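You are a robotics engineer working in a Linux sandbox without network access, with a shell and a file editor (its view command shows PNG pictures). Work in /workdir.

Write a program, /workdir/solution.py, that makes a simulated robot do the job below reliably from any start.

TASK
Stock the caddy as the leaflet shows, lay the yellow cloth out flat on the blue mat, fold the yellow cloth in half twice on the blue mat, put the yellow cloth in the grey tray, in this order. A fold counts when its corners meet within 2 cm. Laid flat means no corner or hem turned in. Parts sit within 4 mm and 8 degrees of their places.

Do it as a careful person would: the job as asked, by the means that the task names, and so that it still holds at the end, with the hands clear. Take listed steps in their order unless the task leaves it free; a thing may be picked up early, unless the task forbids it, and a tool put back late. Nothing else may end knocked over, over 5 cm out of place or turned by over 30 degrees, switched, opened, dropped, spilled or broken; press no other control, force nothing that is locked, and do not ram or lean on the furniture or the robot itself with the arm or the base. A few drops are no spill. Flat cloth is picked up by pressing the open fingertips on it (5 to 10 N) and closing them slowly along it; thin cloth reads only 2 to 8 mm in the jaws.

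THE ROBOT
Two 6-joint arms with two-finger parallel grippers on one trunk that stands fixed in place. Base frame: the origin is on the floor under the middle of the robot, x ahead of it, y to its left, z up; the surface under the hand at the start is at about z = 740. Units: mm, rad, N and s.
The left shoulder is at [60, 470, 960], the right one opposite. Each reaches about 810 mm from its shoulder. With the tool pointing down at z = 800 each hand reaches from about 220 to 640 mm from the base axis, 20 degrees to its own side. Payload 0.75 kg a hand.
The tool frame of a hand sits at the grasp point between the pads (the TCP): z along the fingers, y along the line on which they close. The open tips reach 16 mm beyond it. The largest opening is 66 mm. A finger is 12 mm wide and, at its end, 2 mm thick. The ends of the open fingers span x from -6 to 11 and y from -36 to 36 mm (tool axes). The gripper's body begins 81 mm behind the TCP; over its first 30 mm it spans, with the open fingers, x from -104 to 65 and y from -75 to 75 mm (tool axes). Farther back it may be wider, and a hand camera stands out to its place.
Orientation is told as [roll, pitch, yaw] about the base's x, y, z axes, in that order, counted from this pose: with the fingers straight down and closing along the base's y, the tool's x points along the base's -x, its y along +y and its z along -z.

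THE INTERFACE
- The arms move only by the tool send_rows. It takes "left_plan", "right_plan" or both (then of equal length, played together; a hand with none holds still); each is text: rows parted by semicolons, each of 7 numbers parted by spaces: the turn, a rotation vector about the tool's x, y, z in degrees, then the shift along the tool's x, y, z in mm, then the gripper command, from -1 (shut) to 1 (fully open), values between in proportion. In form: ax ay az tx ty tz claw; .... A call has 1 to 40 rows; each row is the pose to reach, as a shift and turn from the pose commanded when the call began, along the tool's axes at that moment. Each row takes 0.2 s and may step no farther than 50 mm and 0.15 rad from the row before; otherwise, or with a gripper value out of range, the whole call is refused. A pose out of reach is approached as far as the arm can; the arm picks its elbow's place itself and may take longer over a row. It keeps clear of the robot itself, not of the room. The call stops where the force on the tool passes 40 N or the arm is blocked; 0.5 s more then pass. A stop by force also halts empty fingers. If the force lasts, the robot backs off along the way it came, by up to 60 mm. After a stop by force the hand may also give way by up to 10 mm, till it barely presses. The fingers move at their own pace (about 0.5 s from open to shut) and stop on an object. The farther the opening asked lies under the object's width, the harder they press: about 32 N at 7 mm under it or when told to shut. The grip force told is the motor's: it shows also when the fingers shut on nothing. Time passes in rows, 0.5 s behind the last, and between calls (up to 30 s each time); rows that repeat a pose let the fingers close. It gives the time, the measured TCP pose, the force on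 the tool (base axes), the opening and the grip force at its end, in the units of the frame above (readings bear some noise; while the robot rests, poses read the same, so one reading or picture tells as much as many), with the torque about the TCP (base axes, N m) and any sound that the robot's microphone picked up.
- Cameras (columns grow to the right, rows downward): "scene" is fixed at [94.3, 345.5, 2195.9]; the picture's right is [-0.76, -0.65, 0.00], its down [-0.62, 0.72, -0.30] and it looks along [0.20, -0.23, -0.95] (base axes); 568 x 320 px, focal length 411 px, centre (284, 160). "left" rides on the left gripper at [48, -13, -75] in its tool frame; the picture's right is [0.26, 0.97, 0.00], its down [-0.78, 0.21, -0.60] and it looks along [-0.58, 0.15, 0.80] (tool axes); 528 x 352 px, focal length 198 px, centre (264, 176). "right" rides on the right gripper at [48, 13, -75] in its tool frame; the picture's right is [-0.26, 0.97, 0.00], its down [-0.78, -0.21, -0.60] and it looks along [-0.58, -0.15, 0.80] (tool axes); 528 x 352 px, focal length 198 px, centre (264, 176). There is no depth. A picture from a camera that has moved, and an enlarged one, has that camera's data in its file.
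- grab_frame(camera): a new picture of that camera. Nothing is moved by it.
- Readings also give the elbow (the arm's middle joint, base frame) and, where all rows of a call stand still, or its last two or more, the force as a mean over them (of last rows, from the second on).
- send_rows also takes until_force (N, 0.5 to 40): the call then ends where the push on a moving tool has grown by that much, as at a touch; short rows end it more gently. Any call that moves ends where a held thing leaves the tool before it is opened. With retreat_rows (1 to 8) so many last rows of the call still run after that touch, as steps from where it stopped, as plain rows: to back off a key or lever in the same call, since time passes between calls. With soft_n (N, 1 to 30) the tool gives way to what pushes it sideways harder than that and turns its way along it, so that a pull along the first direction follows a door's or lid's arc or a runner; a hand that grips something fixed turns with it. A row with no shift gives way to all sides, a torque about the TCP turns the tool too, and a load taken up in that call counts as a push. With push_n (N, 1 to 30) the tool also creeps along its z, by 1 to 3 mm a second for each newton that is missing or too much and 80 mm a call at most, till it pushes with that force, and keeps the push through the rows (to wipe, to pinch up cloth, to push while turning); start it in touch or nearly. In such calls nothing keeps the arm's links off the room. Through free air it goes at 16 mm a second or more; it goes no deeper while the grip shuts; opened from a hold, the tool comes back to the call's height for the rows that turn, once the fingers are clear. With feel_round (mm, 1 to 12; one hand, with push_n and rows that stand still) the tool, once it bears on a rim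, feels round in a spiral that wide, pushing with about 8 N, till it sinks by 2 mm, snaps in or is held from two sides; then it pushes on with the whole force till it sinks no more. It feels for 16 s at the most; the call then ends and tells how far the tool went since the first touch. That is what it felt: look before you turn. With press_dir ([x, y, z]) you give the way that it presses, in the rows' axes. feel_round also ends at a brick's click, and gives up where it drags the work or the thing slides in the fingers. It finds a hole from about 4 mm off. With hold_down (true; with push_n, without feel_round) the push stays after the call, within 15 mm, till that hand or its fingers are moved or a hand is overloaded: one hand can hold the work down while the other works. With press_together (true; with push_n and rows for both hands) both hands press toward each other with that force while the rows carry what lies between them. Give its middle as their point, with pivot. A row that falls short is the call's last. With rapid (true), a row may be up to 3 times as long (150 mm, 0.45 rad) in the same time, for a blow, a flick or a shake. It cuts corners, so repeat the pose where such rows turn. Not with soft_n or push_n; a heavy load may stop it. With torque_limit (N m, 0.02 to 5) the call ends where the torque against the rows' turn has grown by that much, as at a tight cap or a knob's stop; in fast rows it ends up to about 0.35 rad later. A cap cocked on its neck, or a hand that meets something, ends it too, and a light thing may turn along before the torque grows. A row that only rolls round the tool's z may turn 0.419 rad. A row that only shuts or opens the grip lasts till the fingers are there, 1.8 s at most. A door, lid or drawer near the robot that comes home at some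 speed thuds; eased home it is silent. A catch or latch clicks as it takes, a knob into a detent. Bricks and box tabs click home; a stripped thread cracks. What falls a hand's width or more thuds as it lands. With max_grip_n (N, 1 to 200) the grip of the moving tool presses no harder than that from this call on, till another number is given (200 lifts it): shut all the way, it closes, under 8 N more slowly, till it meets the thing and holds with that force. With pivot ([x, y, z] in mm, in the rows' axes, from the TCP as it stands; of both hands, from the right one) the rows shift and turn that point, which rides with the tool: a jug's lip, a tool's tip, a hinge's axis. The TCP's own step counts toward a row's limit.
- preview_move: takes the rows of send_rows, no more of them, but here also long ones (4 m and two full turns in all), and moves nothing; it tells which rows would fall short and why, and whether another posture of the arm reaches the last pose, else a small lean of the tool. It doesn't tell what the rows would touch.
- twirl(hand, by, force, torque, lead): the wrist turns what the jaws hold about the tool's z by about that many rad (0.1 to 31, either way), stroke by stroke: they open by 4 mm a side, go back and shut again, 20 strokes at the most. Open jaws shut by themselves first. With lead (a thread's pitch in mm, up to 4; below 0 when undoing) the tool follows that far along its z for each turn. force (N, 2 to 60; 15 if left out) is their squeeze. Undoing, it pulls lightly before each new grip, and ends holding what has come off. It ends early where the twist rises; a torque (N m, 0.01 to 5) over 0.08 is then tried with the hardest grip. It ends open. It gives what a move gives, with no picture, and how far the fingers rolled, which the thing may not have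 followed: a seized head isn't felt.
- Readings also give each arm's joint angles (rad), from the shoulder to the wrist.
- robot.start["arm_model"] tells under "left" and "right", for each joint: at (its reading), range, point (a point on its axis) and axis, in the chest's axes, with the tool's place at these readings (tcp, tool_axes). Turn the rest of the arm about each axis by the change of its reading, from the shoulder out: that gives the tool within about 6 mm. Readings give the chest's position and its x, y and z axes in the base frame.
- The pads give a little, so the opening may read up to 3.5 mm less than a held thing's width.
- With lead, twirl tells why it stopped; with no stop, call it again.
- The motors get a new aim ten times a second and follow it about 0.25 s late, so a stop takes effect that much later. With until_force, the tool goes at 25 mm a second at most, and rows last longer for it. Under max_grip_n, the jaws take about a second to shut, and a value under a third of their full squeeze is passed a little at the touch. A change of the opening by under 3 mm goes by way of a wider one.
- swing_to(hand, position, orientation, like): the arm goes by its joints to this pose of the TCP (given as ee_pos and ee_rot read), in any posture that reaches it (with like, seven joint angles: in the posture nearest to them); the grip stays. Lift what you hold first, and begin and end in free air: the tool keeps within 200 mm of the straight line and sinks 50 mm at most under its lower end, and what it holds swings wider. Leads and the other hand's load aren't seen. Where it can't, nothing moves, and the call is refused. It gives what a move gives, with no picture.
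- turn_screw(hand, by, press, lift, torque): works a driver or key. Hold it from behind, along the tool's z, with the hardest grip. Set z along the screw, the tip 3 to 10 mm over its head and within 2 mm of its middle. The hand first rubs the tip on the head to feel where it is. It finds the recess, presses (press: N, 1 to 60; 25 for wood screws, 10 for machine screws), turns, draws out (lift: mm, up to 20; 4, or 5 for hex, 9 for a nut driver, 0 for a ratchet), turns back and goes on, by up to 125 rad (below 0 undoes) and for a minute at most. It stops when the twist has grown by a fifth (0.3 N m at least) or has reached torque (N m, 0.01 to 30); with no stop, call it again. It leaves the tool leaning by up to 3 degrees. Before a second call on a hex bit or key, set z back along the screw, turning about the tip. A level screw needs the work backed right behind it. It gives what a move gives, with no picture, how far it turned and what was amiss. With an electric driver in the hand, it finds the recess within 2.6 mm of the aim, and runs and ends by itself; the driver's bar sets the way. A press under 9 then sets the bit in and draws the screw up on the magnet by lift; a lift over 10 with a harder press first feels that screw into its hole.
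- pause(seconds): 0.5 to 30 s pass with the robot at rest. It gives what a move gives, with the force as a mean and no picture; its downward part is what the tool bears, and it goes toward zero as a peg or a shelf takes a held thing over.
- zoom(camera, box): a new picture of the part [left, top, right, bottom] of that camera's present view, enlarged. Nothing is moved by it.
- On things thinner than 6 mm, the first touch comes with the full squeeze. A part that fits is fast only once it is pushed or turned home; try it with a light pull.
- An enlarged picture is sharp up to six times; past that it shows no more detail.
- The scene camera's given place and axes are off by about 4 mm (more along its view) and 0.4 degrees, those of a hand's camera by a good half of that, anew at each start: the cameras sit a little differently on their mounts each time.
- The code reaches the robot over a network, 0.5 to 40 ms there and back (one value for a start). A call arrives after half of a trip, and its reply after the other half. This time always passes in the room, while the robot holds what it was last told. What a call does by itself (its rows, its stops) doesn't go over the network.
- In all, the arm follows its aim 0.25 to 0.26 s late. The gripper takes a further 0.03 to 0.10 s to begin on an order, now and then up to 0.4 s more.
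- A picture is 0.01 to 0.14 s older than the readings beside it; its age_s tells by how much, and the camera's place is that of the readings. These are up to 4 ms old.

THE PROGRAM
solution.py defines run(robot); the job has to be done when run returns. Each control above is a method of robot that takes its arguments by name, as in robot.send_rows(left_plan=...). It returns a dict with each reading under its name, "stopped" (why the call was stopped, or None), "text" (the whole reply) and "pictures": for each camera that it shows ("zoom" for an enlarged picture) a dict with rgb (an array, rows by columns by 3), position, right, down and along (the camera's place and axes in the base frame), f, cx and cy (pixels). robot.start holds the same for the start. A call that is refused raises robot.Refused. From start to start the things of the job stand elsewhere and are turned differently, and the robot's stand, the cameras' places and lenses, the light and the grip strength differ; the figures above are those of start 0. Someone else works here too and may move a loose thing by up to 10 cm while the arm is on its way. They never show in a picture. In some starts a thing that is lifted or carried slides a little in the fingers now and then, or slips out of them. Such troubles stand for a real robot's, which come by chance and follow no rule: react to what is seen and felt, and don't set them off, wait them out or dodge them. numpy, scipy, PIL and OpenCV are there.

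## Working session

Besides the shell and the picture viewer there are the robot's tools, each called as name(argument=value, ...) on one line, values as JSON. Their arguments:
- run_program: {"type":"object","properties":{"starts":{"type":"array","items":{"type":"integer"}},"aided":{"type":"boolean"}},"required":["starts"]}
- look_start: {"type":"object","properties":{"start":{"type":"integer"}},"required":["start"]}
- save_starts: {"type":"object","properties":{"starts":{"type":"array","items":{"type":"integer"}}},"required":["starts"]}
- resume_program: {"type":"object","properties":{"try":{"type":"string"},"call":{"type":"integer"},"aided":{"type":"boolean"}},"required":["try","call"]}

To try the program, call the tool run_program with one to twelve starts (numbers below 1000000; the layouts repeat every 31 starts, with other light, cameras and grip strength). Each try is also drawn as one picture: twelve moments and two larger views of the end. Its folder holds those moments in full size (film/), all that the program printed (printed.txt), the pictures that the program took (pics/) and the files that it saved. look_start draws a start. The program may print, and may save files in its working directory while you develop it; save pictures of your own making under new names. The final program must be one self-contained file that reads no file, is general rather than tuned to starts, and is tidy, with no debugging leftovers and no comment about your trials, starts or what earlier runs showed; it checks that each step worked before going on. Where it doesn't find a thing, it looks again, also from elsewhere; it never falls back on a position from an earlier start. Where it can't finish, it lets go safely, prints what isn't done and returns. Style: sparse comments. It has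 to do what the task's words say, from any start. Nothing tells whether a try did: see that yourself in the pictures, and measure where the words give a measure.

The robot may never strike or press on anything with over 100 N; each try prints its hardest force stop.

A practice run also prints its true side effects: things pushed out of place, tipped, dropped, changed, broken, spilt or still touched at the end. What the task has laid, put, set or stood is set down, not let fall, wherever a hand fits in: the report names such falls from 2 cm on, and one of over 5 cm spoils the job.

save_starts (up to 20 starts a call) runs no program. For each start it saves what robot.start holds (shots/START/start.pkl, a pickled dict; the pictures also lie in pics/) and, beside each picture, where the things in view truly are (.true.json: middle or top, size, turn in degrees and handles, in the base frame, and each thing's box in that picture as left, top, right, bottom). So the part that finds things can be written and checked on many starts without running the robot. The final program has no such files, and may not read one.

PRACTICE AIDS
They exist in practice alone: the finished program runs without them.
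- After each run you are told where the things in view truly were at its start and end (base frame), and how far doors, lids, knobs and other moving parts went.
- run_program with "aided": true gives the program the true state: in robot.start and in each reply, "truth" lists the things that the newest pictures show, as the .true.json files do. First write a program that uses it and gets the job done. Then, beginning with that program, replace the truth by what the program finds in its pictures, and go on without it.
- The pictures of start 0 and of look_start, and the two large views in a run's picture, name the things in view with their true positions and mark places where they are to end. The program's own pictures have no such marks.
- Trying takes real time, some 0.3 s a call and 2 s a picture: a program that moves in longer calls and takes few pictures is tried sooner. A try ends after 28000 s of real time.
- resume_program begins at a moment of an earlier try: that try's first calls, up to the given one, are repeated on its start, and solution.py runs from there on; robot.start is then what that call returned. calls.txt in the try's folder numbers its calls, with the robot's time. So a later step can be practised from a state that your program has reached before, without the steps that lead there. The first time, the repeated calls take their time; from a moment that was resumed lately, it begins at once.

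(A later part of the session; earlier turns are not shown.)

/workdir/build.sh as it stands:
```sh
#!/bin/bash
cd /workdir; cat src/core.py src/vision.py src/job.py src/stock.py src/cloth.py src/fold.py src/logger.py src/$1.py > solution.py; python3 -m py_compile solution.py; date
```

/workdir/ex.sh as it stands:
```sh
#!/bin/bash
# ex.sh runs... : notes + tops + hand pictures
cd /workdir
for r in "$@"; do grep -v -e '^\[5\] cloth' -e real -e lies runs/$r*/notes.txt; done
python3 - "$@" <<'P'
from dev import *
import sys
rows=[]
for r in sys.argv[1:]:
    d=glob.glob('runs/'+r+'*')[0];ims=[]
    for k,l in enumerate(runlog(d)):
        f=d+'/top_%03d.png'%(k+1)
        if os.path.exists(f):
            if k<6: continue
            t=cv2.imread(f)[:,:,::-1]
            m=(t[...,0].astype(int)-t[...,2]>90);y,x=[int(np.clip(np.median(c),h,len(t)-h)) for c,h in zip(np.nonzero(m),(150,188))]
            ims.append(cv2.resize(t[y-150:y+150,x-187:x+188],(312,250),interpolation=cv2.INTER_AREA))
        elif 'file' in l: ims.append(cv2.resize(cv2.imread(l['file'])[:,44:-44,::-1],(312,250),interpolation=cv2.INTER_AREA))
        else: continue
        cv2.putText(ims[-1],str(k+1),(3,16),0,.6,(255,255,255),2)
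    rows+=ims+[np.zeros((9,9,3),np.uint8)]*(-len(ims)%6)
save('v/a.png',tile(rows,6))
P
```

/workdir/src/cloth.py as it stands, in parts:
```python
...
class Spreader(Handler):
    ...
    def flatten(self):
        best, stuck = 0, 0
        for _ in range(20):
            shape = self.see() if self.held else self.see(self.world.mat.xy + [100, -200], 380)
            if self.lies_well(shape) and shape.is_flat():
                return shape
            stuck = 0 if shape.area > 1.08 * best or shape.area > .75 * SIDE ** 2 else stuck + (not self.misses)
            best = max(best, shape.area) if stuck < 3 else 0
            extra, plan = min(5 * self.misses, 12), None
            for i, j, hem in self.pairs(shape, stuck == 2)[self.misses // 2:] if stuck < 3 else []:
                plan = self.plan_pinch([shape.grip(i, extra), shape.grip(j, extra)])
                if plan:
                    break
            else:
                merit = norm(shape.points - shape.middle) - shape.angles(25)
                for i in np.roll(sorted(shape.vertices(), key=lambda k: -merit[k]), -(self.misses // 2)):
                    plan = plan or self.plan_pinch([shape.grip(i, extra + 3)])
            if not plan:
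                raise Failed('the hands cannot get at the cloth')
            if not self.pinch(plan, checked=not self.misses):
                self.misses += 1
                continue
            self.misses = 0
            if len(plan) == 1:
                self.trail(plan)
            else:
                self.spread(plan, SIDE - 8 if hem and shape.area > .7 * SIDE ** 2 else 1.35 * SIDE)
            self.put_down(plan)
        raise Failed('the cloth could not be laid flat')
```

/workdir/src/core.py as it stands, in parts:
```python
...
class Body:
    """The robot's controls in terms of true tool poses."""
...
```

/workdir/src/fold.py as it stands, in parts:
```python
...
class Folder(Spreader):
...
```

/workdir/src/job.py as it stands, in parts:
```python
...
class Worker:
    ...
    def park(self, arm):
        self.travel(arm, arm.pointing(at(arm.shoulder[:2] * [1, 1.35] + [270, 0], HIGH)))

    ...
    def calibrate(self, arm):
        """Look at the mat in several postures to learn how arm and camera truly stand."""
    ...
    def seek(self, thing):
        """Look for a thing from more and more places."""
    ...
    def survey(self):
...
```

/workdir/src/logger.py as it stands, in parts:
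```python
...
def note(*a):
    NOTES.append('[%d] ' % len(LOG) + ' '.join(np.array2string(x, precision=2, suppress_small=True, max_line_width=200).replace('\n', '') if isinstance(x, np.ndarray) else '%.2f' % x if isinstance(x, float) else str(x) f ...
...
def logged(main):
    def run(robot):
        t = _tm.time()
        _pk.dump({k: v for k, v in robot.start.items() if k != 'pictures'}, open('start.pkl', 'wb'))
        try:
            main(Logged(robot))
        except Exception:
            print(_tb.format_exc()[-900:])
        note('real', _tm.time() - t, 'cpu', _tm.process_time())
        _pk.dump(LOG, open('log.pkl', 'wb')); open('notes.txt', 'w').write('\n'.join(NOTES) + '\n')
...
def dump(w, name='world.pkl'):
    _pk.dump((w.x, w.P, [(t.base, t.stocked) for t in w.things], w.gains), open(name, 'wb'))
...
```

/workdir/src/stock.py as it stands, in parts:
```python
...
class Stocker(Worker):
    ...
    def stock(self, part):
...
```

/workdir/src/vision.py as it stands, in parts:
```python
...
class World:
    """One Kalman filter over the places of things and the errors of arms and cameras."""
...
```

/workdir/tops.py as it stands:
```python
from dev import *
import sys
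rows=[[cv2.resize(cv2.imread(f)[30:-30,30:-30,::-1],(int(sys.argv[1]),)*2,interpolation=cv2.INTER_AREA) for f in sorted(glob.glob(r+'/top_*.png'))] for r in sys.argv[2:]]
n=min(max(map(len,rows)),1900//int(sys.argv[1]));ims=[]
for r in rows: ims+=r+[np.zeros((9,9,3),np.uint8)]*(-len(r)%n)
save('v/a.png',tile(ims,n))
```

```bash
cd /workdir; ./ex.sh 030 | grep -v steer
```

```text
[5] plan 0.45 [('left', [255.0, 41.0], 0, 0, 28), ('right', [267.0, -222.0], 0, 0, 28)]
[7] unmoved 0.955
[8] unmoved 0.955
[10] press left [-0.65 -0.42  2.39] [-2.3  3.6 11.1] 4.39
[10] press right [-0.17 -2.03 -0.01] [-1.3 -1.9 12.9] 1.99
[12] pinched [1.1, 1.1]
[12] up tips [[253, 41, 764], [267, -220, 765]] C [[249, 46, 774], [517, 55, 744], [532, -221, 748], [263, -225, 776]]
[12] site 52.10 [ 408.68 -130.47] 1.00
[13] hang tips [[254, -130, 1031], [472, -273, 1036]] C [[244, -127, 1037], [262, -157, 772], [494, -290, 791], [474, -280, 1047]]
[14] apex tips [[339, -1, 887], [552, -141, 883]] C [[330, 2, 894], [273, -132, 755], [512, -258, 747], [552, -148, 894]]
[15] mid tips [[303, -58, 832], [521, -196, 830]] C [[294, -55, 839], [273, -132, 756], [512, -257, 747], [522, -203, 841]]
[17] seen [None, None] guess [[ 255. -115.] [ 486. -264.]]
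[18] z38 tips [[280, -92, 781], [497, -232, 781]] C [[272, -89, 789], [273, -132, 756], [512, -257, 747], [497, -239, 792]]
[18] aim [280.44 -93.88] [ 495.33 -231.86]
[20] seen [array([ 280., -139.]), array([ 515., -255.])] guess [[ 255. -115.] [ 486. -264.]]
[21] z8 tips [[289, -136, 751], [520, -242, 751]] C [[281, -133, 758], [274, -141, 745], [522, -261, 745], [520, -249, 762]]
[21] aim [ 290.59 -134.43] [ 515.21 -242.74]
[22] open tips [[289, -137, 751], [520, -242, 751]] C [[280, -126, 757], [274, -140, 743], [522, -262, 746], [521, -249, 764]]
[25] cloth [[ 274 -128  751] [ 273 -138  748] [ 521 -262  743] [ 523 -255  754]] 0.51 757.00 area 199.97 [279  10 277  13]
[25] ===== fold1 [ 10.  13. 276. 277. 280. 281.]
[25] plan2 [(np.True_, 45, [351.0, -45.0]), (np.False_, 31, [309.0, -134.0])] 28.08
[27] unmoved 1.91
[28] unmoved 2.3243
[31] press left [ 5.24 -2.83  4.8 ] [-3.4  6.3  9.7] 6.68
[31] press right [5.48 2.65 2.28] [-2.5 -3.1 10. ] 4.16
[33] pinched [1.9, 1.9]
[33] up tips [[357, -44, 776], [305, -140, 770]] C [[292, -140, 747], [289, -150, 746], [499, -263, 743], [496, -257, 753]]
[35] site 10.37 [ 328.68 -122.47] -0.00
[36] hang tips [[247, -68, 1024], [248, -180, 1017]] C [[238, -185, 993], [241, -194, 990], [240, -169, 770], [251, -203, 788]]
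[37] apex tips [[403, -79, 889], [400, -168, 883]] C [[389, -173, 859], [391, -183, 857], [254, -176, 745], [300, -205, 743]]
[38] mid tips [[340, -80, 826], [340, -168, 825]] C [[331, -172, 800], [333, -181, 798], [255, -176, 745], [300, -205, 743]]
[40] seen [None, None] guess [[ 258.  -57.] [ 258. -188.]]
[41] z38 tips [[303, -80, 785], [301, -168, 782]] C [[292, -172, 757], [293, -182, 755], [253, -178, 746], [300, -205, 743]]
[41] aim [300.18 -77.34] [ 300.18 -167.61]
[43] seen [array([294., -64.]), array([ 254., -178.])] guess [[ 258.  -57.] [ 258. -188.]]
[44] z8 tips [[317, -83, 754], [273, -153, 755]] C [[261, -163, 755], [258, -168, 744], [218, -134, 746], [255, -176, 743]]
[44] aim [314.04 -83.93] [ 273.96 -158.07]
[45] open tips [[317, -85, 754], [274, -155, 752]] C [[245, -156, 745], [251, -167, 743], [220, -135, 747], [255, -180, 743]]
[48] cloth [[ 243 -155  745] [ 250 -167  743] [ 218 -135  747] [ 254 -180  743]] 0.26 774.00 area 140.33 [27 14 45 57]
[48] ===== fold2 [14. 14. 27. 32. 45. 58.]
[50] unmoved 4.1079
[53] press right [2.62 1.45 1.67] [-0.4 -0.3 10.9] 3.67
[55] pinched [3.0]
[55] up tips [[264, -133, 763]] C [[264, -155, 778], [253, -157, 786], [203, -143, 746], [241, -185, 743]]
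[57] hang tips [[332, -124, 937]] C [[332, -147, 952], [323, -150, 961], [225, -175, 746], [272, -199, 743]]
[60] laid tips [[319, -469, 754]] C [[333, -487, 770], [329, -496, 779], [359, -298, 759], [386, -304, 755]]
[65] cloth [[ 323 -506  747] [ 325 -521  745] [ 358 -299  759] [ 385 -305  755]] 0.35 792.00 area 166.11 [210  15 224  27]
[65] ===== tray [ 15.  28. 210. 210. 224. 225.]
```

View /workdir/v/a.png

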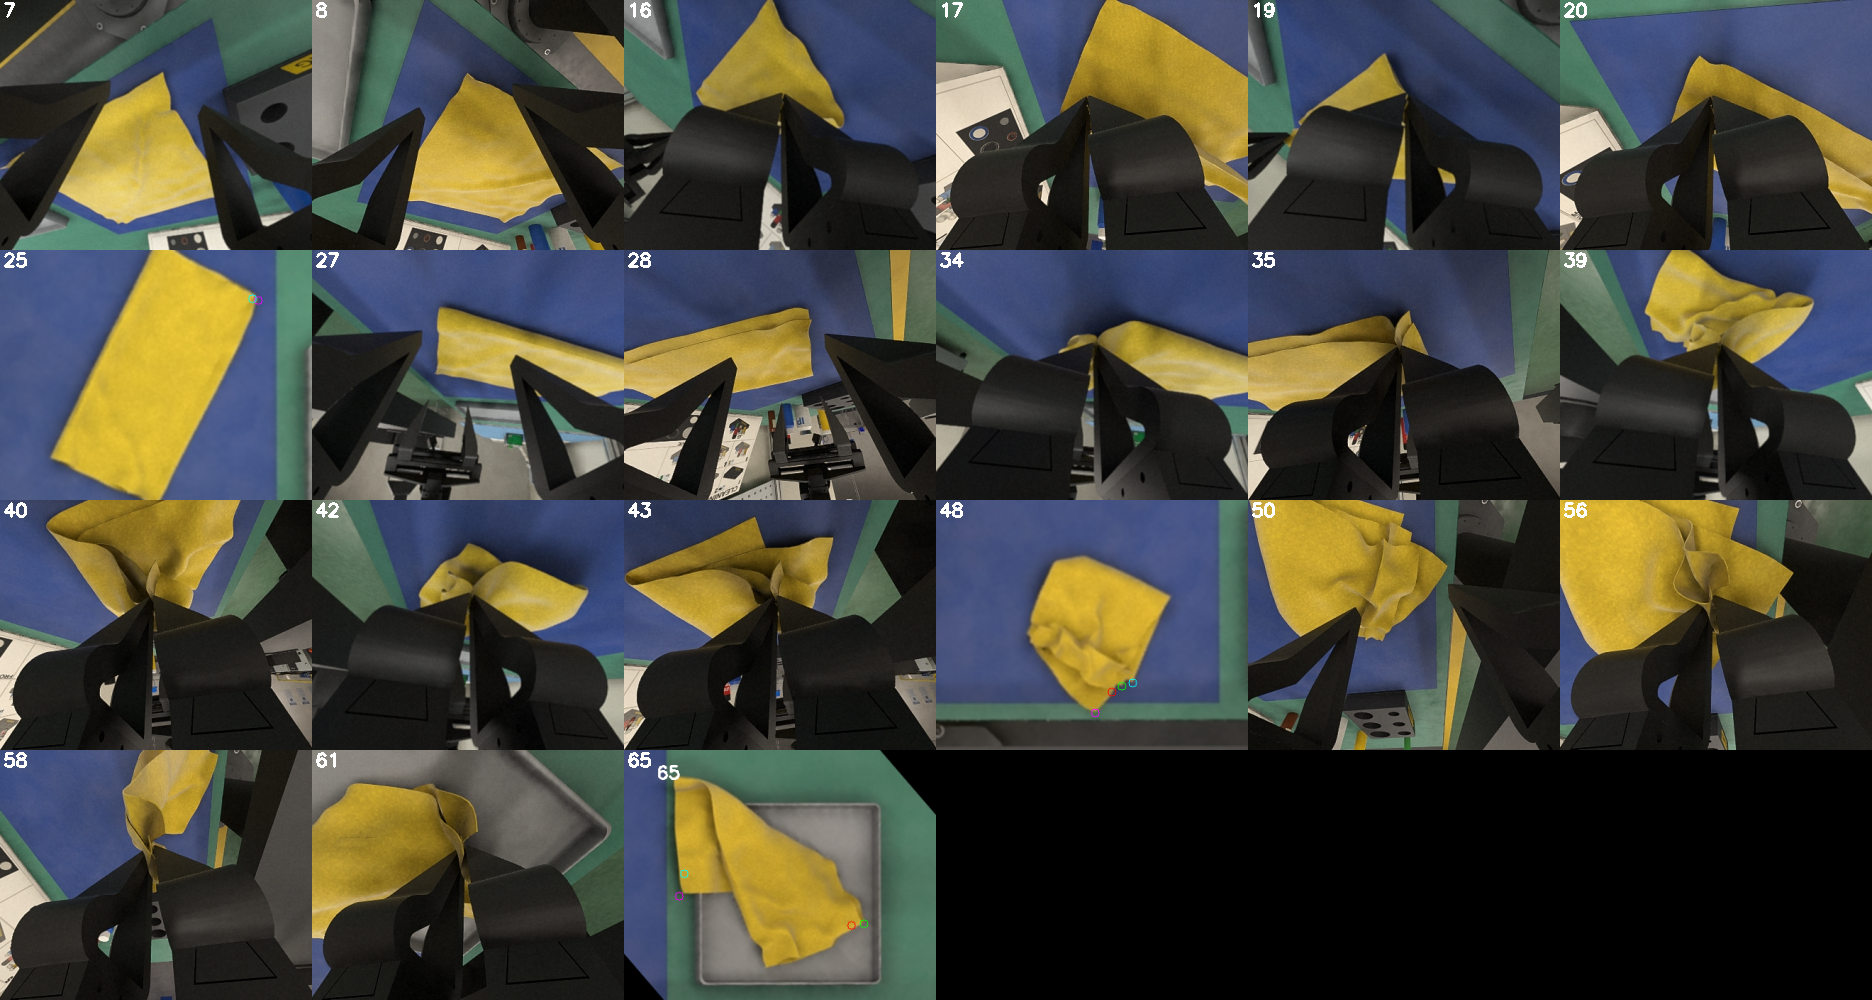

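```bash
cd /workdir
cat > src/exp11.py <<'E'
@logged
def run(robot):
    b=Body(robot);w=World(b);k=Stocker(b,w)
    k.survey()
    for p in w.parts:
        note('=====',p.name,b.reply['time_s']);k.stock(p)
    k.park(b.left);k.calibrate(b.right);k.seek(w.tray);dump(w)
    note('===== flatten',b.reply['time_s'])
    f=Folder(b,w);f.flatten();note('===== flat',b.reply['time_s'])
E
sed -i 's/for _ in range(20):/for _ in range(12):/' src/cloth.py; ./build.sh exp11
```

```text
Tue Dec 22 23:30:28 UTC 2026
```

run_program(starts=[5,14,10,12,13,17,15,1], aided=true)

```text
start 5: the program ran to its end; ended at 589 s after 364 calls; force stops 3, the hardest at 40 N; side effects: none; picture: runs/031_start5/film.png
truly, at the start (base frame, mm): cleaning caddy middle [367.0, 436.0, 757.0], turned 53.0 degrees; alcohol dispenser middle [705.0, 297.0, 789.0], turned 32.0 degrees; flux remover can middle [502.0, 52.0, 804.0], turned 62.0 degrees; lacquer bottle middle [544.0, 485.0, 786.0], turned -158.0 degrees; swab tube middle [477.0, 256.0, 792.0], turned -101.0 degrees; flux bottle middle [316.0, 139.0, 792.0], turned 50.0 degrees; solder tube middle [364.0, 266.0, 780.0], turned 18.0 degrees; yellow cloth middle [591.0, -340.0, 755.0], its own corners [[544.0, -354.0, 741.0], [600.0, -426.0, 754.0], [704.0, -302.0, 741.0], [555.0, -282.0, 741.0]], 26% lying open; blue mat top [425.0, 10.0, 742.0], turned -90.0 degrees; clean tray top [358.0, -325.0, 744.0], turned -90.0 degrees; grey tray middle [358.0, -325.0, 750.0], turned -90.0 degrees
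truly, at the end (base frame, mm): cleaning caddy middle [369.0, 436.0, 757.0], turned 52.0 degrees; alcohol dispenser middle [312.0, 403.0, 794.0], turned -43.0 degrees; flux remover can middle [351.0, 458.0, 807.0], turned 177.0 degrees; lacquer bottle middle [389.0, 505.0, 791.0], turned 79.0 degrees; swab tube middle [362.0, 366.0, 797.0], turned -94.0 degrees; flux bottle middle [401.0, 420.0, 795.0], turned 79.0 degrees; solder tube middle [438.0, 466.0, 785.0], turned 6.0 degrees; yellow cloth middle [311.0, 4.0, 745.0], its own corners [[257.0, 205.0, 748.0], [392.0, 12.0, 765.0], [264.0, -200.0, 760.0], [440.0, -2.0, 756.0]], 46% lying open; blue mat top [425.0, 10.0, 742.0], turned -90.0 degrees; clean tray top [355.0, -327.0, 744.0], turned -90.0 degrees; grey tray middle [355.0, -327.0, 750.0], turned -90.0 degrees
Traceback (most recent call last):
  File "solution.py", line 1748, in run
    main(Logged(robot))
    ~~~~^^^^^^^^^^^^^^^
  File "solution.py", line 1810, in run
    f=Folder(b,w);f.flatten();note('===== flat',b.reply['time_s'])
                  ~~~~~~~~~^^
  File "solution.py", line 1589, in flatten
    raise Failed('the cloth could not be laid flat')
<run_path>.Failed: the cloth could not be laid flat

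start 14: the program ran to its end; ended at 611 s after 369 calls; force stops 3, the hardest at 41 N; side effects: none; picture: runs/031_start14/film.png
truly, at the start (base frame, mm): cleaning caddy middle [335.0, 417.0, 757.0], turned 80.0 degrees; alcohol dispenser middle [383.0, 232.0, 789.0], turned -150.0 degrees; flux remover can middle [557.0, 330.0, 802.0], turned -53.0 degrees; lacquer bottle middle [452.0, 410.0, 786.0], turned -99.0 degrees; swab tube middle [566.0, 34.0, 794.0], turned 178.0 degrees; flux bottle middle [463.0, 266.0, 790.0], turned -80.0 degrees; solder tube middle [603.0, 207.0, 780.0], turned -58.0 degrees; yellow cloth middle [613.0, -383.0, 758.0], its own corners [[576.0, -414.0, 741.0], [634.0, -458.0, 743.0], [700.0, -308.0, 741.0], [555.0, -353.0, 746.0]], 27% lying open; blue mat top [425.0, -40.0, 742.0], turned -90.0 degrees; clean tray top [358.0, -375.0, 744.0], turned -90.0 degrees; grey tray middle [358.0, -375.0, 750.0], turned -90.0 degrees
truly, at the end (base frame, mm): cleaning caddy middle [335.0, 417.0, 757.0], turned 80.0 degrees; alcohol dispenser middle [300.0, 363.0, 794.0], turned -137.0 degrees; flux remover can middle [310.0, 429.0, 807.0], turned -107.0 degrees; lacquer bottle middle [320.0, 486.0, 791.0], turned 169.0 degrees; swab tube middle [361.0, 351.0, 797.0], turned 51.0 degrees; flux bottle middle [371.0, 418.0, 795.0], turned -62.0 degrees; solder tube middle [382.0, 476.0, 785.0], turned -45.0 degrees; yellow cloth middle [360.0, 17.0, 745.0], its own corners [[297.0, 125.0, 762.0], [464.0, 174.0, 741.0], [518.0, -101.0, 748.0], [282.0, -133.0, 767.0]], 83% lying open; blue mat top [425.0, -40.0, 742.0], turned -90.0 degrees; clean tray top [358.0, -375.0, 744.0], turned -90.0 degrees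; grey tray middle [358.0, -375.0, 750.0], turned -90.0 degrees
Traceback (most recent call last):
  File "solution.py", line 1748, in run
    main(Logged(robot))
    ~~~~^^^^^^^^^^^^^^^
  File "solution.py", line 1810, in run
    f=Folder(b,w);f.flatten();note('===== flat',b.reply['time_s'])
                  ~~~~~~~~~^^
  File "solution.py", line 1589, in flatten
    raise Failed('the cloth could not be laid flat')
<run_path>.Failed: the cloth could not be laid flat

start 10: the program ran to its end; ended at 619 s after 377 calls; force stops 0; side effects: none; picture: runs/031_start10/film.png
truly, at the start (base frame, mm): cleaning caddy middle [376.0, 188.0, 758.0], turned 84.0 degrees; alcohol dispenser middle [496.0, 259.0, 789.0], turned 85.0 degrees; flux remover can middle [465.0, 361.0, 802.0], turned -80.0 degrees; lacquer bottle middle [290.0, 352.0, 786.0], turned -48.0 degrees; swab tube middle [489.0, 48.0, 794.0], turned 156.0 degrees; flux bottle middle [532.0, 374.0, 790.0], turned 36.0 degrees; solder tube middle [670.0, 302.0, 780.0], turned 67.0 degrees; yellow cloth middle [617.0, -385.0, 755.0], its own corners [[570.0, -421.0, 740.0], [638.0, -447.0, 741.0], [705.0, -300.0, 741.0], [569.0, -328.0, 741.0]], 27% lying open; blue mat top [425.0, -40.0, 742.0], turned -90.0 degrees; clean tray top [358.0, -375.0, 744.0], turned -90.0 degrees; grey tray middle [358.0, -375.0, 750.0], turned -90.0 degrees
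truly, at the end (base frame, mm): cleaning caddy middle [377.0, 187.0, 759.0], turned 83.0 degrees; alcohol dispenser middle [345.0, 131.0, 796.0], turned 60.0 degrees; flux remover can middle [350.0, 198.0, 809.0], turned -138.0 degrees; lacquer bottle middle [356.0, 256.0, 791.0], turned -117.0 degrees; swab tube middle [408.0, 123.0, 799.0], turned 171.0 degrees; flux bottle middle [413.0, 191.0, 796.0], turned 36.0 degrees; solder tube middle [420.0, 249.0, 786.0], turned -9.0 degrees; yellow cloth middle [404.0, -145.0, 752.0], its own corners [[285.0, -1.0, 750.0], [347.0, -162.0, 751.0], [504.0, -293.0, 742.0], [438.0, -161.0, 743.0]], 36% lying open; blue mat top [425.0, -40.0, 742.0], turned -90.0 degrees; clean tray top [351.0, -381.0, 744.0], turned -88.0 degrees; grey tray middle [351.0, -381.0, 750.0], turned -88.0 degrees; leaflet middle [792.0, -20.0, 873.0], turned -90.0 degrees
Traceback (most recent call last):
  File "solution.py", line 1748, in run
    main(Logged(robot))
    ~~~~^^^^^^^^^^^^^^^
  File "solution.py", line 1810, in run
    f=Folder(b,w);f.flatten();note('===== flat',b.reply['time_s'])
                  ~~~~~~~~~^^
  File "solution.py", line 1589, in flatten
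    raise Failed('the cloth could not be laid flat')
<run_path>.Failed: the cloth could not be laid flat

start 12: the program ran to its end; ended at 664 s after 417 calls; force stops 2, the hardest at 40 N; side effects: none; picture: runs/031_start12/film.png
truly, at the start (base frame, mm): cleaning caddy middle [408.0, 172.0, 759.0], turned 61.0 degrees; alcohol dispenser middle [322.0, 373.0, 789.0], turned -158.0 degrees; flux remover can middle [603.0, 479.0, 802.0], turned -138.0 degrees; lacquer bottle middle [726.0, 265.0, 786.0], turned 8.0 degrees; swab tube middle [688.0, 184.0, 792.0], turned -128.0 degrees; flux bottle middle [542.0, 197.0, 790.0], turned 88.0 degrees; solder tube middle [591.0, 240.0, 780.0], turned 151.0 degrees; yellow cloth middle [641.0, -370.0, 755.0], its own corners [[601.0, -399.0, 741.0], [667.0, -452.0, 753.0], [727.0, -295.0, 741.0], [582.0, -342.0, 746.0]], 28% lying open; blue mat top [475.0, -40.0, 742.0], turned -90.0 degrees; clean tray top [408.0, -375.0, 744.0], turned -90.0 degrees; grey tray middle [408.0, -375.0, 750.0], turned -90.0 degrees
truly, at the end (base frame, mm): cleaning caddy middle [410.0, 171.0, 759.0], turned 60.0 degrees; alcohol dispenser middle [358.0, 133.0, 796.0], turned 173.0 degrees; flux remover can middle [390.0, 192.0, 809.0], turned 134.0 degrees; lacquer bottle middle [419.0, 242.0, 792.0], turned -146.0 degrees; swab tube middle [413.0, 100.0, 800.0], turned 166.0 degrees; flux bottle middle [444.0, 160.0, 797.0], turned 48.0 degrees; solder tube middle [474.0, 211.0, 786.0], turned 143.0 degrees; yellow cloth middle [319.0, -102.0, 750.0], its own corners [[447.0, -71.0, 743.0], [332.0, 45.0, 767.0], [339.0, -146.0, 743.0], [278.0, -292.0, 742.0]], 42% lying open; blue mat top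 [475.0, -40.0, 742.0], turned -90.0 degrees; clean tray top [405.0, -380.0, 744.0], turned -87.0 degrees; grey tray middle [405.0, -380.0, 750.0], turned -87.0 degrees; leaflet middle [845.0, -39.0, 873.0], turned -90.0 degrees
Traceback (most recent call last):
  File "solution.py", line 1748, in run
    main(Logged(robot))
    ~~~~^^^^^^^^^^^^^^^
  File "solution.py", line 1810, in run
    f=Folder(b,w);f.flatten();note('===== flat',b.reply['time_s'])
                  ~~~~~~~~~^^
  File "solution.py", line 1589, in flatten
    raise Failed('the cloth could not be laid flat')
<run_path>.Failed: the cloth could not be laid flat

start 13: the program ran to its end; ended at 680 s after 384 calls; force stops 0; side effects: clean cloth is still touched; picture: runs/031_start13/film.png
truly, at the start (base frame, mm): cleaning caddy middle [360.0, 319.0, 758.0], turned 120.0 degrees; alcohol dispenser middle [431.0, 597.0, 789.0], turned -103.0 degrees; flux remover can middle [525.0, 367.0, 802.0], turned 30.0 degrees; lacquer bottle middle [596.0, 516.0, 786.0], turned 160.0 degrees; swab tube middle [506.0, 296.0, 792.0], turned 72.0 degrees; flux bottle middle [621.0, 342.0, 790.0], turned 119.0 degrees; solder tube middle [465.0, 464.0, 780.0], turned 126.0 degrees; yellow cloth middle [608.0, -252.0, 756.0], its own corners [[563.0, -282.0, 741.0], [618.0, -332.0, 752.0], [685.0, -167.0, 741.0], [555.0, -216.0, 741.0]], 26% lying open; blue mat top [425.0, 60.0, 742.0], turned -90.0 degrees; clean tray top [358.0, -275.0, 744.0], turned -90.0 degrees; grey tray middle [358.0, -275.0, 750.0], turned -90.0 degrees
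truly, at the end (base frame, mm): cleaning caddy middle [361.0, 319.0, 758.0], turned 120.0 degrees; alcohol dispenser middle [369.0, 255.0, 796.0], turned -156.0 degrees; flux remover can middle [335.0, 311.0, 809.0], turned -34.0 degrees; lacquer bottle middle [304.0, 363.0, 792.0], turned 101.0 degrees; swab tube middle [424.0, 286.0, 799.0], turned 111.0 degrees; flux bottle middle [389.0, 343.0, 796.0], turned -160.0 degrees; yellow cloth middle [230.0, -701.0, 829.0], its own corners [[208.0, -733.0, 971.0], [145.0, -729.0, 780.0], [281.0, -661.0, 658.0], [268.0, -678.0, 765.0]], 13% lying open; blue mat top [425.0, 60.0, 742.0], turned -90.0 degrees; clean tray top [355.0, -275.0, 744.0], turned -89.0 degrees
Traceback (most recent call last):
  File "solution.py", line 1748, in run
    main(Logged(robot))
    ~~~~^^^^^^^^^^^^^^^
  File "solution.py", line 1810, in run
    f=Folder(b,w);f.flatten();note('===== flat',b.reply['time_s'])
                  ~~~~~~~~~^^
  File "solution.py", line 1564, in flatten
    shape = self.see() if self.held else self.see(self.world.mat.xy + [100, -200], 380)
            ~~~~~~~~^^
  File "solution.py", line 1330, in see
    raise Failed('the yellow cloth was not found')
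<run_path>.Failed: the yellow cloth was not found

start 17: the program ran to its end; ended at 607 s after 366 calls; force stops 2, the hardest at 50 N; side effects: none; picture: runs/031_start17/film.png
truly, at the start (base frame, mm): cleaning caddy middle [357.0, 138.0, 758.0], turned -87.0 degrees; alcohol dispenser middle [517.0, 249.0, 789.0], turned 45.0 degrees; flux remover can middle [506.0, 17.0, 804.0], turned -148.0 degrees; lacquer bottle middle [538.0, 156.0, 786.0], turned 132.0 degrees; swab tube middle [593.0, 377.0, 792.0], turned -51.0 degrees; flux bottle middle [653.0, 171.0, 790.0], turned 33.0 degrees; solder tube middle [446.0, 397.0, 780.0], turned -171.0 degrees; yellow cloth middle [620.0, -470.0, 755.0], its own corners [[562.0, -480.0, 741.0], [601.0, -548.0, 754.0], [741.0, -442.0, 741.0], [598.0, -423.0, 741.0]], 26% lying open; blue mat top [425.0, -90.0, 742.0], turned -90.0 degrees; clean tray top [358.0, -425.0, 744.0], turned -90.0 degrees
truly, at the end (base frame, mm): cleaning caddy middle [357.0, 137.0, 759.0], turned -87.0 degrees; alcohol dispenser middle [380.0, 199.0, 795.0], turned 26.0 degrees; flux remover can middle [386.0, 132.0, 809.0], turned -178.0 degrees; lacquer bottle middle [389.0, 73.0, 793.0], turned -110.0 degrees; swab tube middle [317.0, 196.0, 798.0], turned -57.0 degrees; flux bottle middle [322.0, 128.0, 797.0], turned 98.0 degrees; solder tube middle [327.0, 70.0, 788.0], turned -164.0 degrees; yellow cloth middle [381.0, -129.0, 745.0], its own corners [[513.0, -275.0, 745.0], [278.0, -262.0, 770.0], [278.0, -2.0, 770.0], [513.0, -8.0, 756.0]], 84% lying open; blue mat top [425.0, -90.0, 742.0], turned -90.0 degrees; clean tray top [380.0, -415.0, 744.0], turned -93.0 degrees; grey tray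 middle [380.0, -415.0, 750.0], turned -93.0 degrees
Traceback (most recent call last):
  File "solution.py", line 1748, in run
    main(Logged(robot))
    ~~~~^^^^^^^^^^^^^^^
  File "solution.py", line 1810, in run
    f=Folder(b,w);f.flatten();note('===== flat',b.reply['time_s'])
                  ~~~~~~~~~^^
  File "solution.py", line 1589, in flatten
    raise Failed('the cloth could not be laid flat')
<run_path>.Failed: the cloth could not be laid flat

start 15: the program ran to its end; ended at 29 s after 19 calls; force stops 0; side effects: none; picture: runs/031_start15/film.png
truly, at the start (base frame, mm): cleaning caddy middle [358.0, 317.0, 757.0], turned -68.0 degrees; alcohol dispenser middle [390.0, 488.0, 789.0], turned 31.0 degrees; flux remover can middle [523.0, 178.0, 804.0], turned -161.0 degrees; lacquer bottle middle [506.0, 268.0, 786.0], turned -18.0 degrees; swab tube middle [640.0, 334.0, 792.0], turned -123.0 degrees; flux bottle middle [454.0, 598.0, 790.0], turned 30.0 degrees; solder tube middle [484.0, 328.0, 780.0], turned -32.0 degrees; yellow cloth middle [599.0, -329.0, 757.0], its own corners [[559.0, -355.0, 740.0], [624.0, -394.0, 754.0], [691.0, -233.0, 741.0], [550.0, -306.0, 744.0]], 22% lying open; blue mat top [425.0, 10.0, 742.0], turned -90.0 degrees; clean tray top [358.0, -325.0, 744.0], turned -90.0 degrees; grey tray middle [358.0, -325.0, 750.0], turned -90.0 degrees; leaflet middle [790.0, 3.0, 873.0], turned -84.0 degrees
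truly, at the end (base frame, mm): cleaning caddy middle [358.0, 317.0, 757.0], turned -68.0 degrees; alcohol dispenser middle [390.0, 488.0, 789.0], turned 31.0 degrees; flux remover can middle [523.0, 178.0, 804.0], turned -161.0 degrees; lacquer bottle middle [506.0, 268.0, 786.0], turned -18.0 degrees; swab tube middle [640.0, 334.0, 792.0], turned -123.0 degrees; flux bottle middle [454.0, 598.0, 790.0], turned 30.0 degrees; solder tube middle [484.0, 328.0, 780.0], turned -32.0 degrees; yellow cloth middle [599.0, -329.0, 757.0], its own corners [[559.0, -355.0, 740.0], [624.0, -394.0, 754.0], [691.0, -233.0, 741.0], [550.0, -306.0, 744.0]], 22% lying open; blue mat top [425.0, 10.0, 742.0], turned -90.0 degrees; clean tray top [358.0, -325.0, 744.0], turned -90.0 degrees; grey tray middle [358.0, -325.0, 750.0], turned -90.0 degrees
Traceback (most recent call last):
  File "solution.py", line 1748, in run
    main(Logged(robot))
    ~~~~^^^^^^^^^^^^^^^
  File "solution.py", line 1807, in run
    note('=====',p.name,b.reply['time_s']);k.stock(p)
                                           ~~~~~~~^^^
  File "solution.py", line 1200, in stock
    if (part.holder or self.pick(part)) and self.insert(part) and self.sits(part):
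                       ~~~~~~~~~^^^^^^
  File "solution.py", line 1049, in pick
    self.clear_way_to(part, gap, back)
    ~~~~~~~~~~~~~~~~~^^^^^^^^^^^^^^^^^
  File "solution.py", line 1035, in clear_way_to
    raise Failed('the hand cannot get at the %s' % part.name)
<run_path>.Failed: the hand cannot get at the alcohol dispenser

start 1: the program ran to its end; ended at 760 s after 468 calls; force stops 1, the hardest at 40 N; side effects: none; picture: runs/031_start1/film.png
truly, at the start (base frame, mm): cleaning caddy middle [369.0, 323.0, 757.0], turned -94.0 degrees; alcohol dispenser middle [740.0, 273.0, 789.0], turned 45.0 degrees; flux remover can middle [587.0, 228.0, 802.0], turned 25.0 degrees; lacquer bottle middle [573.0, 460.0, 786.0], turned -50.0 degrees; swab tube middle [653.0, 276.0, 792.0], turned 6.0 degrees; flux bottle middle [327.0, 96.0, 792.0], turned 149.0 degrees; solder tube middle [531.0, 203.0, 780.0], turned 97.0 degrees; yellow cloth middle [639.0, -377.0, 756.0], its own corners [[586.0, -391.0, 740.0], [625.0, -458.0, 751.0], [759.0, -335.0, 741.0], [601.0, -328.0, 741.0]], 28% lying open; blue mat top [475.0, -40.0, 742.0], turned -90.0 degrees; clean tray top [408.0, -375.0, 744.0], turned -90.0 degrees; grey tray middle [408.0, -375.0, 750.0], turned -90.0 degrees
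truly, at the end (base frame, mm): cleaning caddy middle [371.0, 323.0, 757.0], turned -93.0 degrees; alcohol dispenser middle [402.0, 381.0, 794.0], turned -12.0 degrees; flux remover can middle [399.0, 315.0, 807.0], turned -19.0 degrees; lacquer bottle middle [396.0, 255.0, 791.0], turned 39.0 degrees; swab tube middle [338.0, 385.0, 797.0], turned 8.0 degrees; flux bottle middle [336.0, 317.0, 795.0], turned -155.0 degrees; solder tube middle [333.0, 258.0, 785.0], turned 118.0 degrees; yellow cloth middle [425.0, -30.0, 744.0], its own corners [[333.0, 120.0, 758.0], [577.0, 86.0, 752.0], [537.0, -189.0, 743.0], [345.0, -131.0, 747.0]], 86% lying open; blue mat top [475.0, -40.0, 742.0], turned -90.0 degrees; clean tray top [408.0, -375.0, 744.0], turned -90.0 degrees; grey tray middle [408.0, -375.0, 750.0], turned -90.0 degrees
Traceback (most recent call last):
  File "solution.py", line 1748, in run
    main(Logged(robot))
    ~~~~^^^^^^^^^^^^^^^
  File "solution.py", line 1810, in run
    f=Folder(b,w);f.flatten();note('===== flat',b.reply['time_s'])
                  ~~~~~~~~~^^
  File "solution.py", line 1589, in flatten
    raise Failed('the cloth could not be laid flat')
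<run_path>.Failed: the cloth could not be laid flat
```

```bash
cd /workdir; sed -i "s/print(_tb.format_exc()\[-900:\])/note(_tb.format_exc()); print(_tb.format_exc().split('\\\\n')[-2])/" src/logger.py; grep -n format_exc src/logger.py; python3 tops.py 158 runs/031_start{5,14,10,12,13,17,1}; grep -h -e STOPPED -e 'PUT DOWN' runs/031*/notes.txt | cut -c1-150 | head -40; for r in runs/031*; do echo $r $(grep pinched $r/notes.txt | sed 's/.*pinched//' | tr -d ' '); done
```

```text
28:            note(_tb.format_exc()); print(_tb.format_exc().split('\n')[-2])
[254] STOPPED stopped in row 28 (right hand): the force on the tool passed its limit at 43 N (the readings are from after the stop); the commanded pos
runs/031_start1 [2.5] [1.5,2.2] [1.5,0.0] [1.5,2.0] [2.2,1.8] [1.8,2.5] [0.0,2.0] [0.0,2.2] [2.0,2.5] [7.5,2.0] [2.0,1.5] [1.2,1.8]
runs/031_start10 [2.5] [1.6,2.9] [1.6,2.3] [3.1] [1.8,1.9] [2.4,0.0] [3.3,1.9] [1.8,1.6] [1.8]
runs/031_start12 [1.0] [0.6,1.3] [1.6,2.6] [1.6,2.9] [1.6,1.9] [1.9] [1.9,1.9] [1.6,2.6] [1.6,1.6] [2.9,0.0]
runs/031_start13 [2.0] [3.1,0.0] [4.8,3.1] [2.4,0.0] [6.5,3.1] [2.0,9.5] [2.0,8.2]
runs/031_start14 [2.3] [1.6,1.6] [1.6,0.0] [0.0,1.6] [2.0,0.0] [2.3,0.0] [2.0,2.0] [2.0,0.0] [2.0,0.0] [1.6,1.6] [1.6,0.0] [2.0,2.0]
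runs/031_start15
runs/031_start17 [2.4] [2.0,2.4] [1.6,0.0] [2.0,1.6] [1.6,0.0] [1.6,1.8] [1.6,2.2] [2.0,2.2] [1.2,1.6] [1.6,1.2] [2.4,1.8]
runs/031_start5 [2.4] [1.4,2.2] [1.9,1.6] [1.9,0.0] [2.2,0.8] [2.2,0.0] [2.4,2.2] [0.0,1.9] [0.0,1.9] [2.4,2.2] [1.9,4.1]
```

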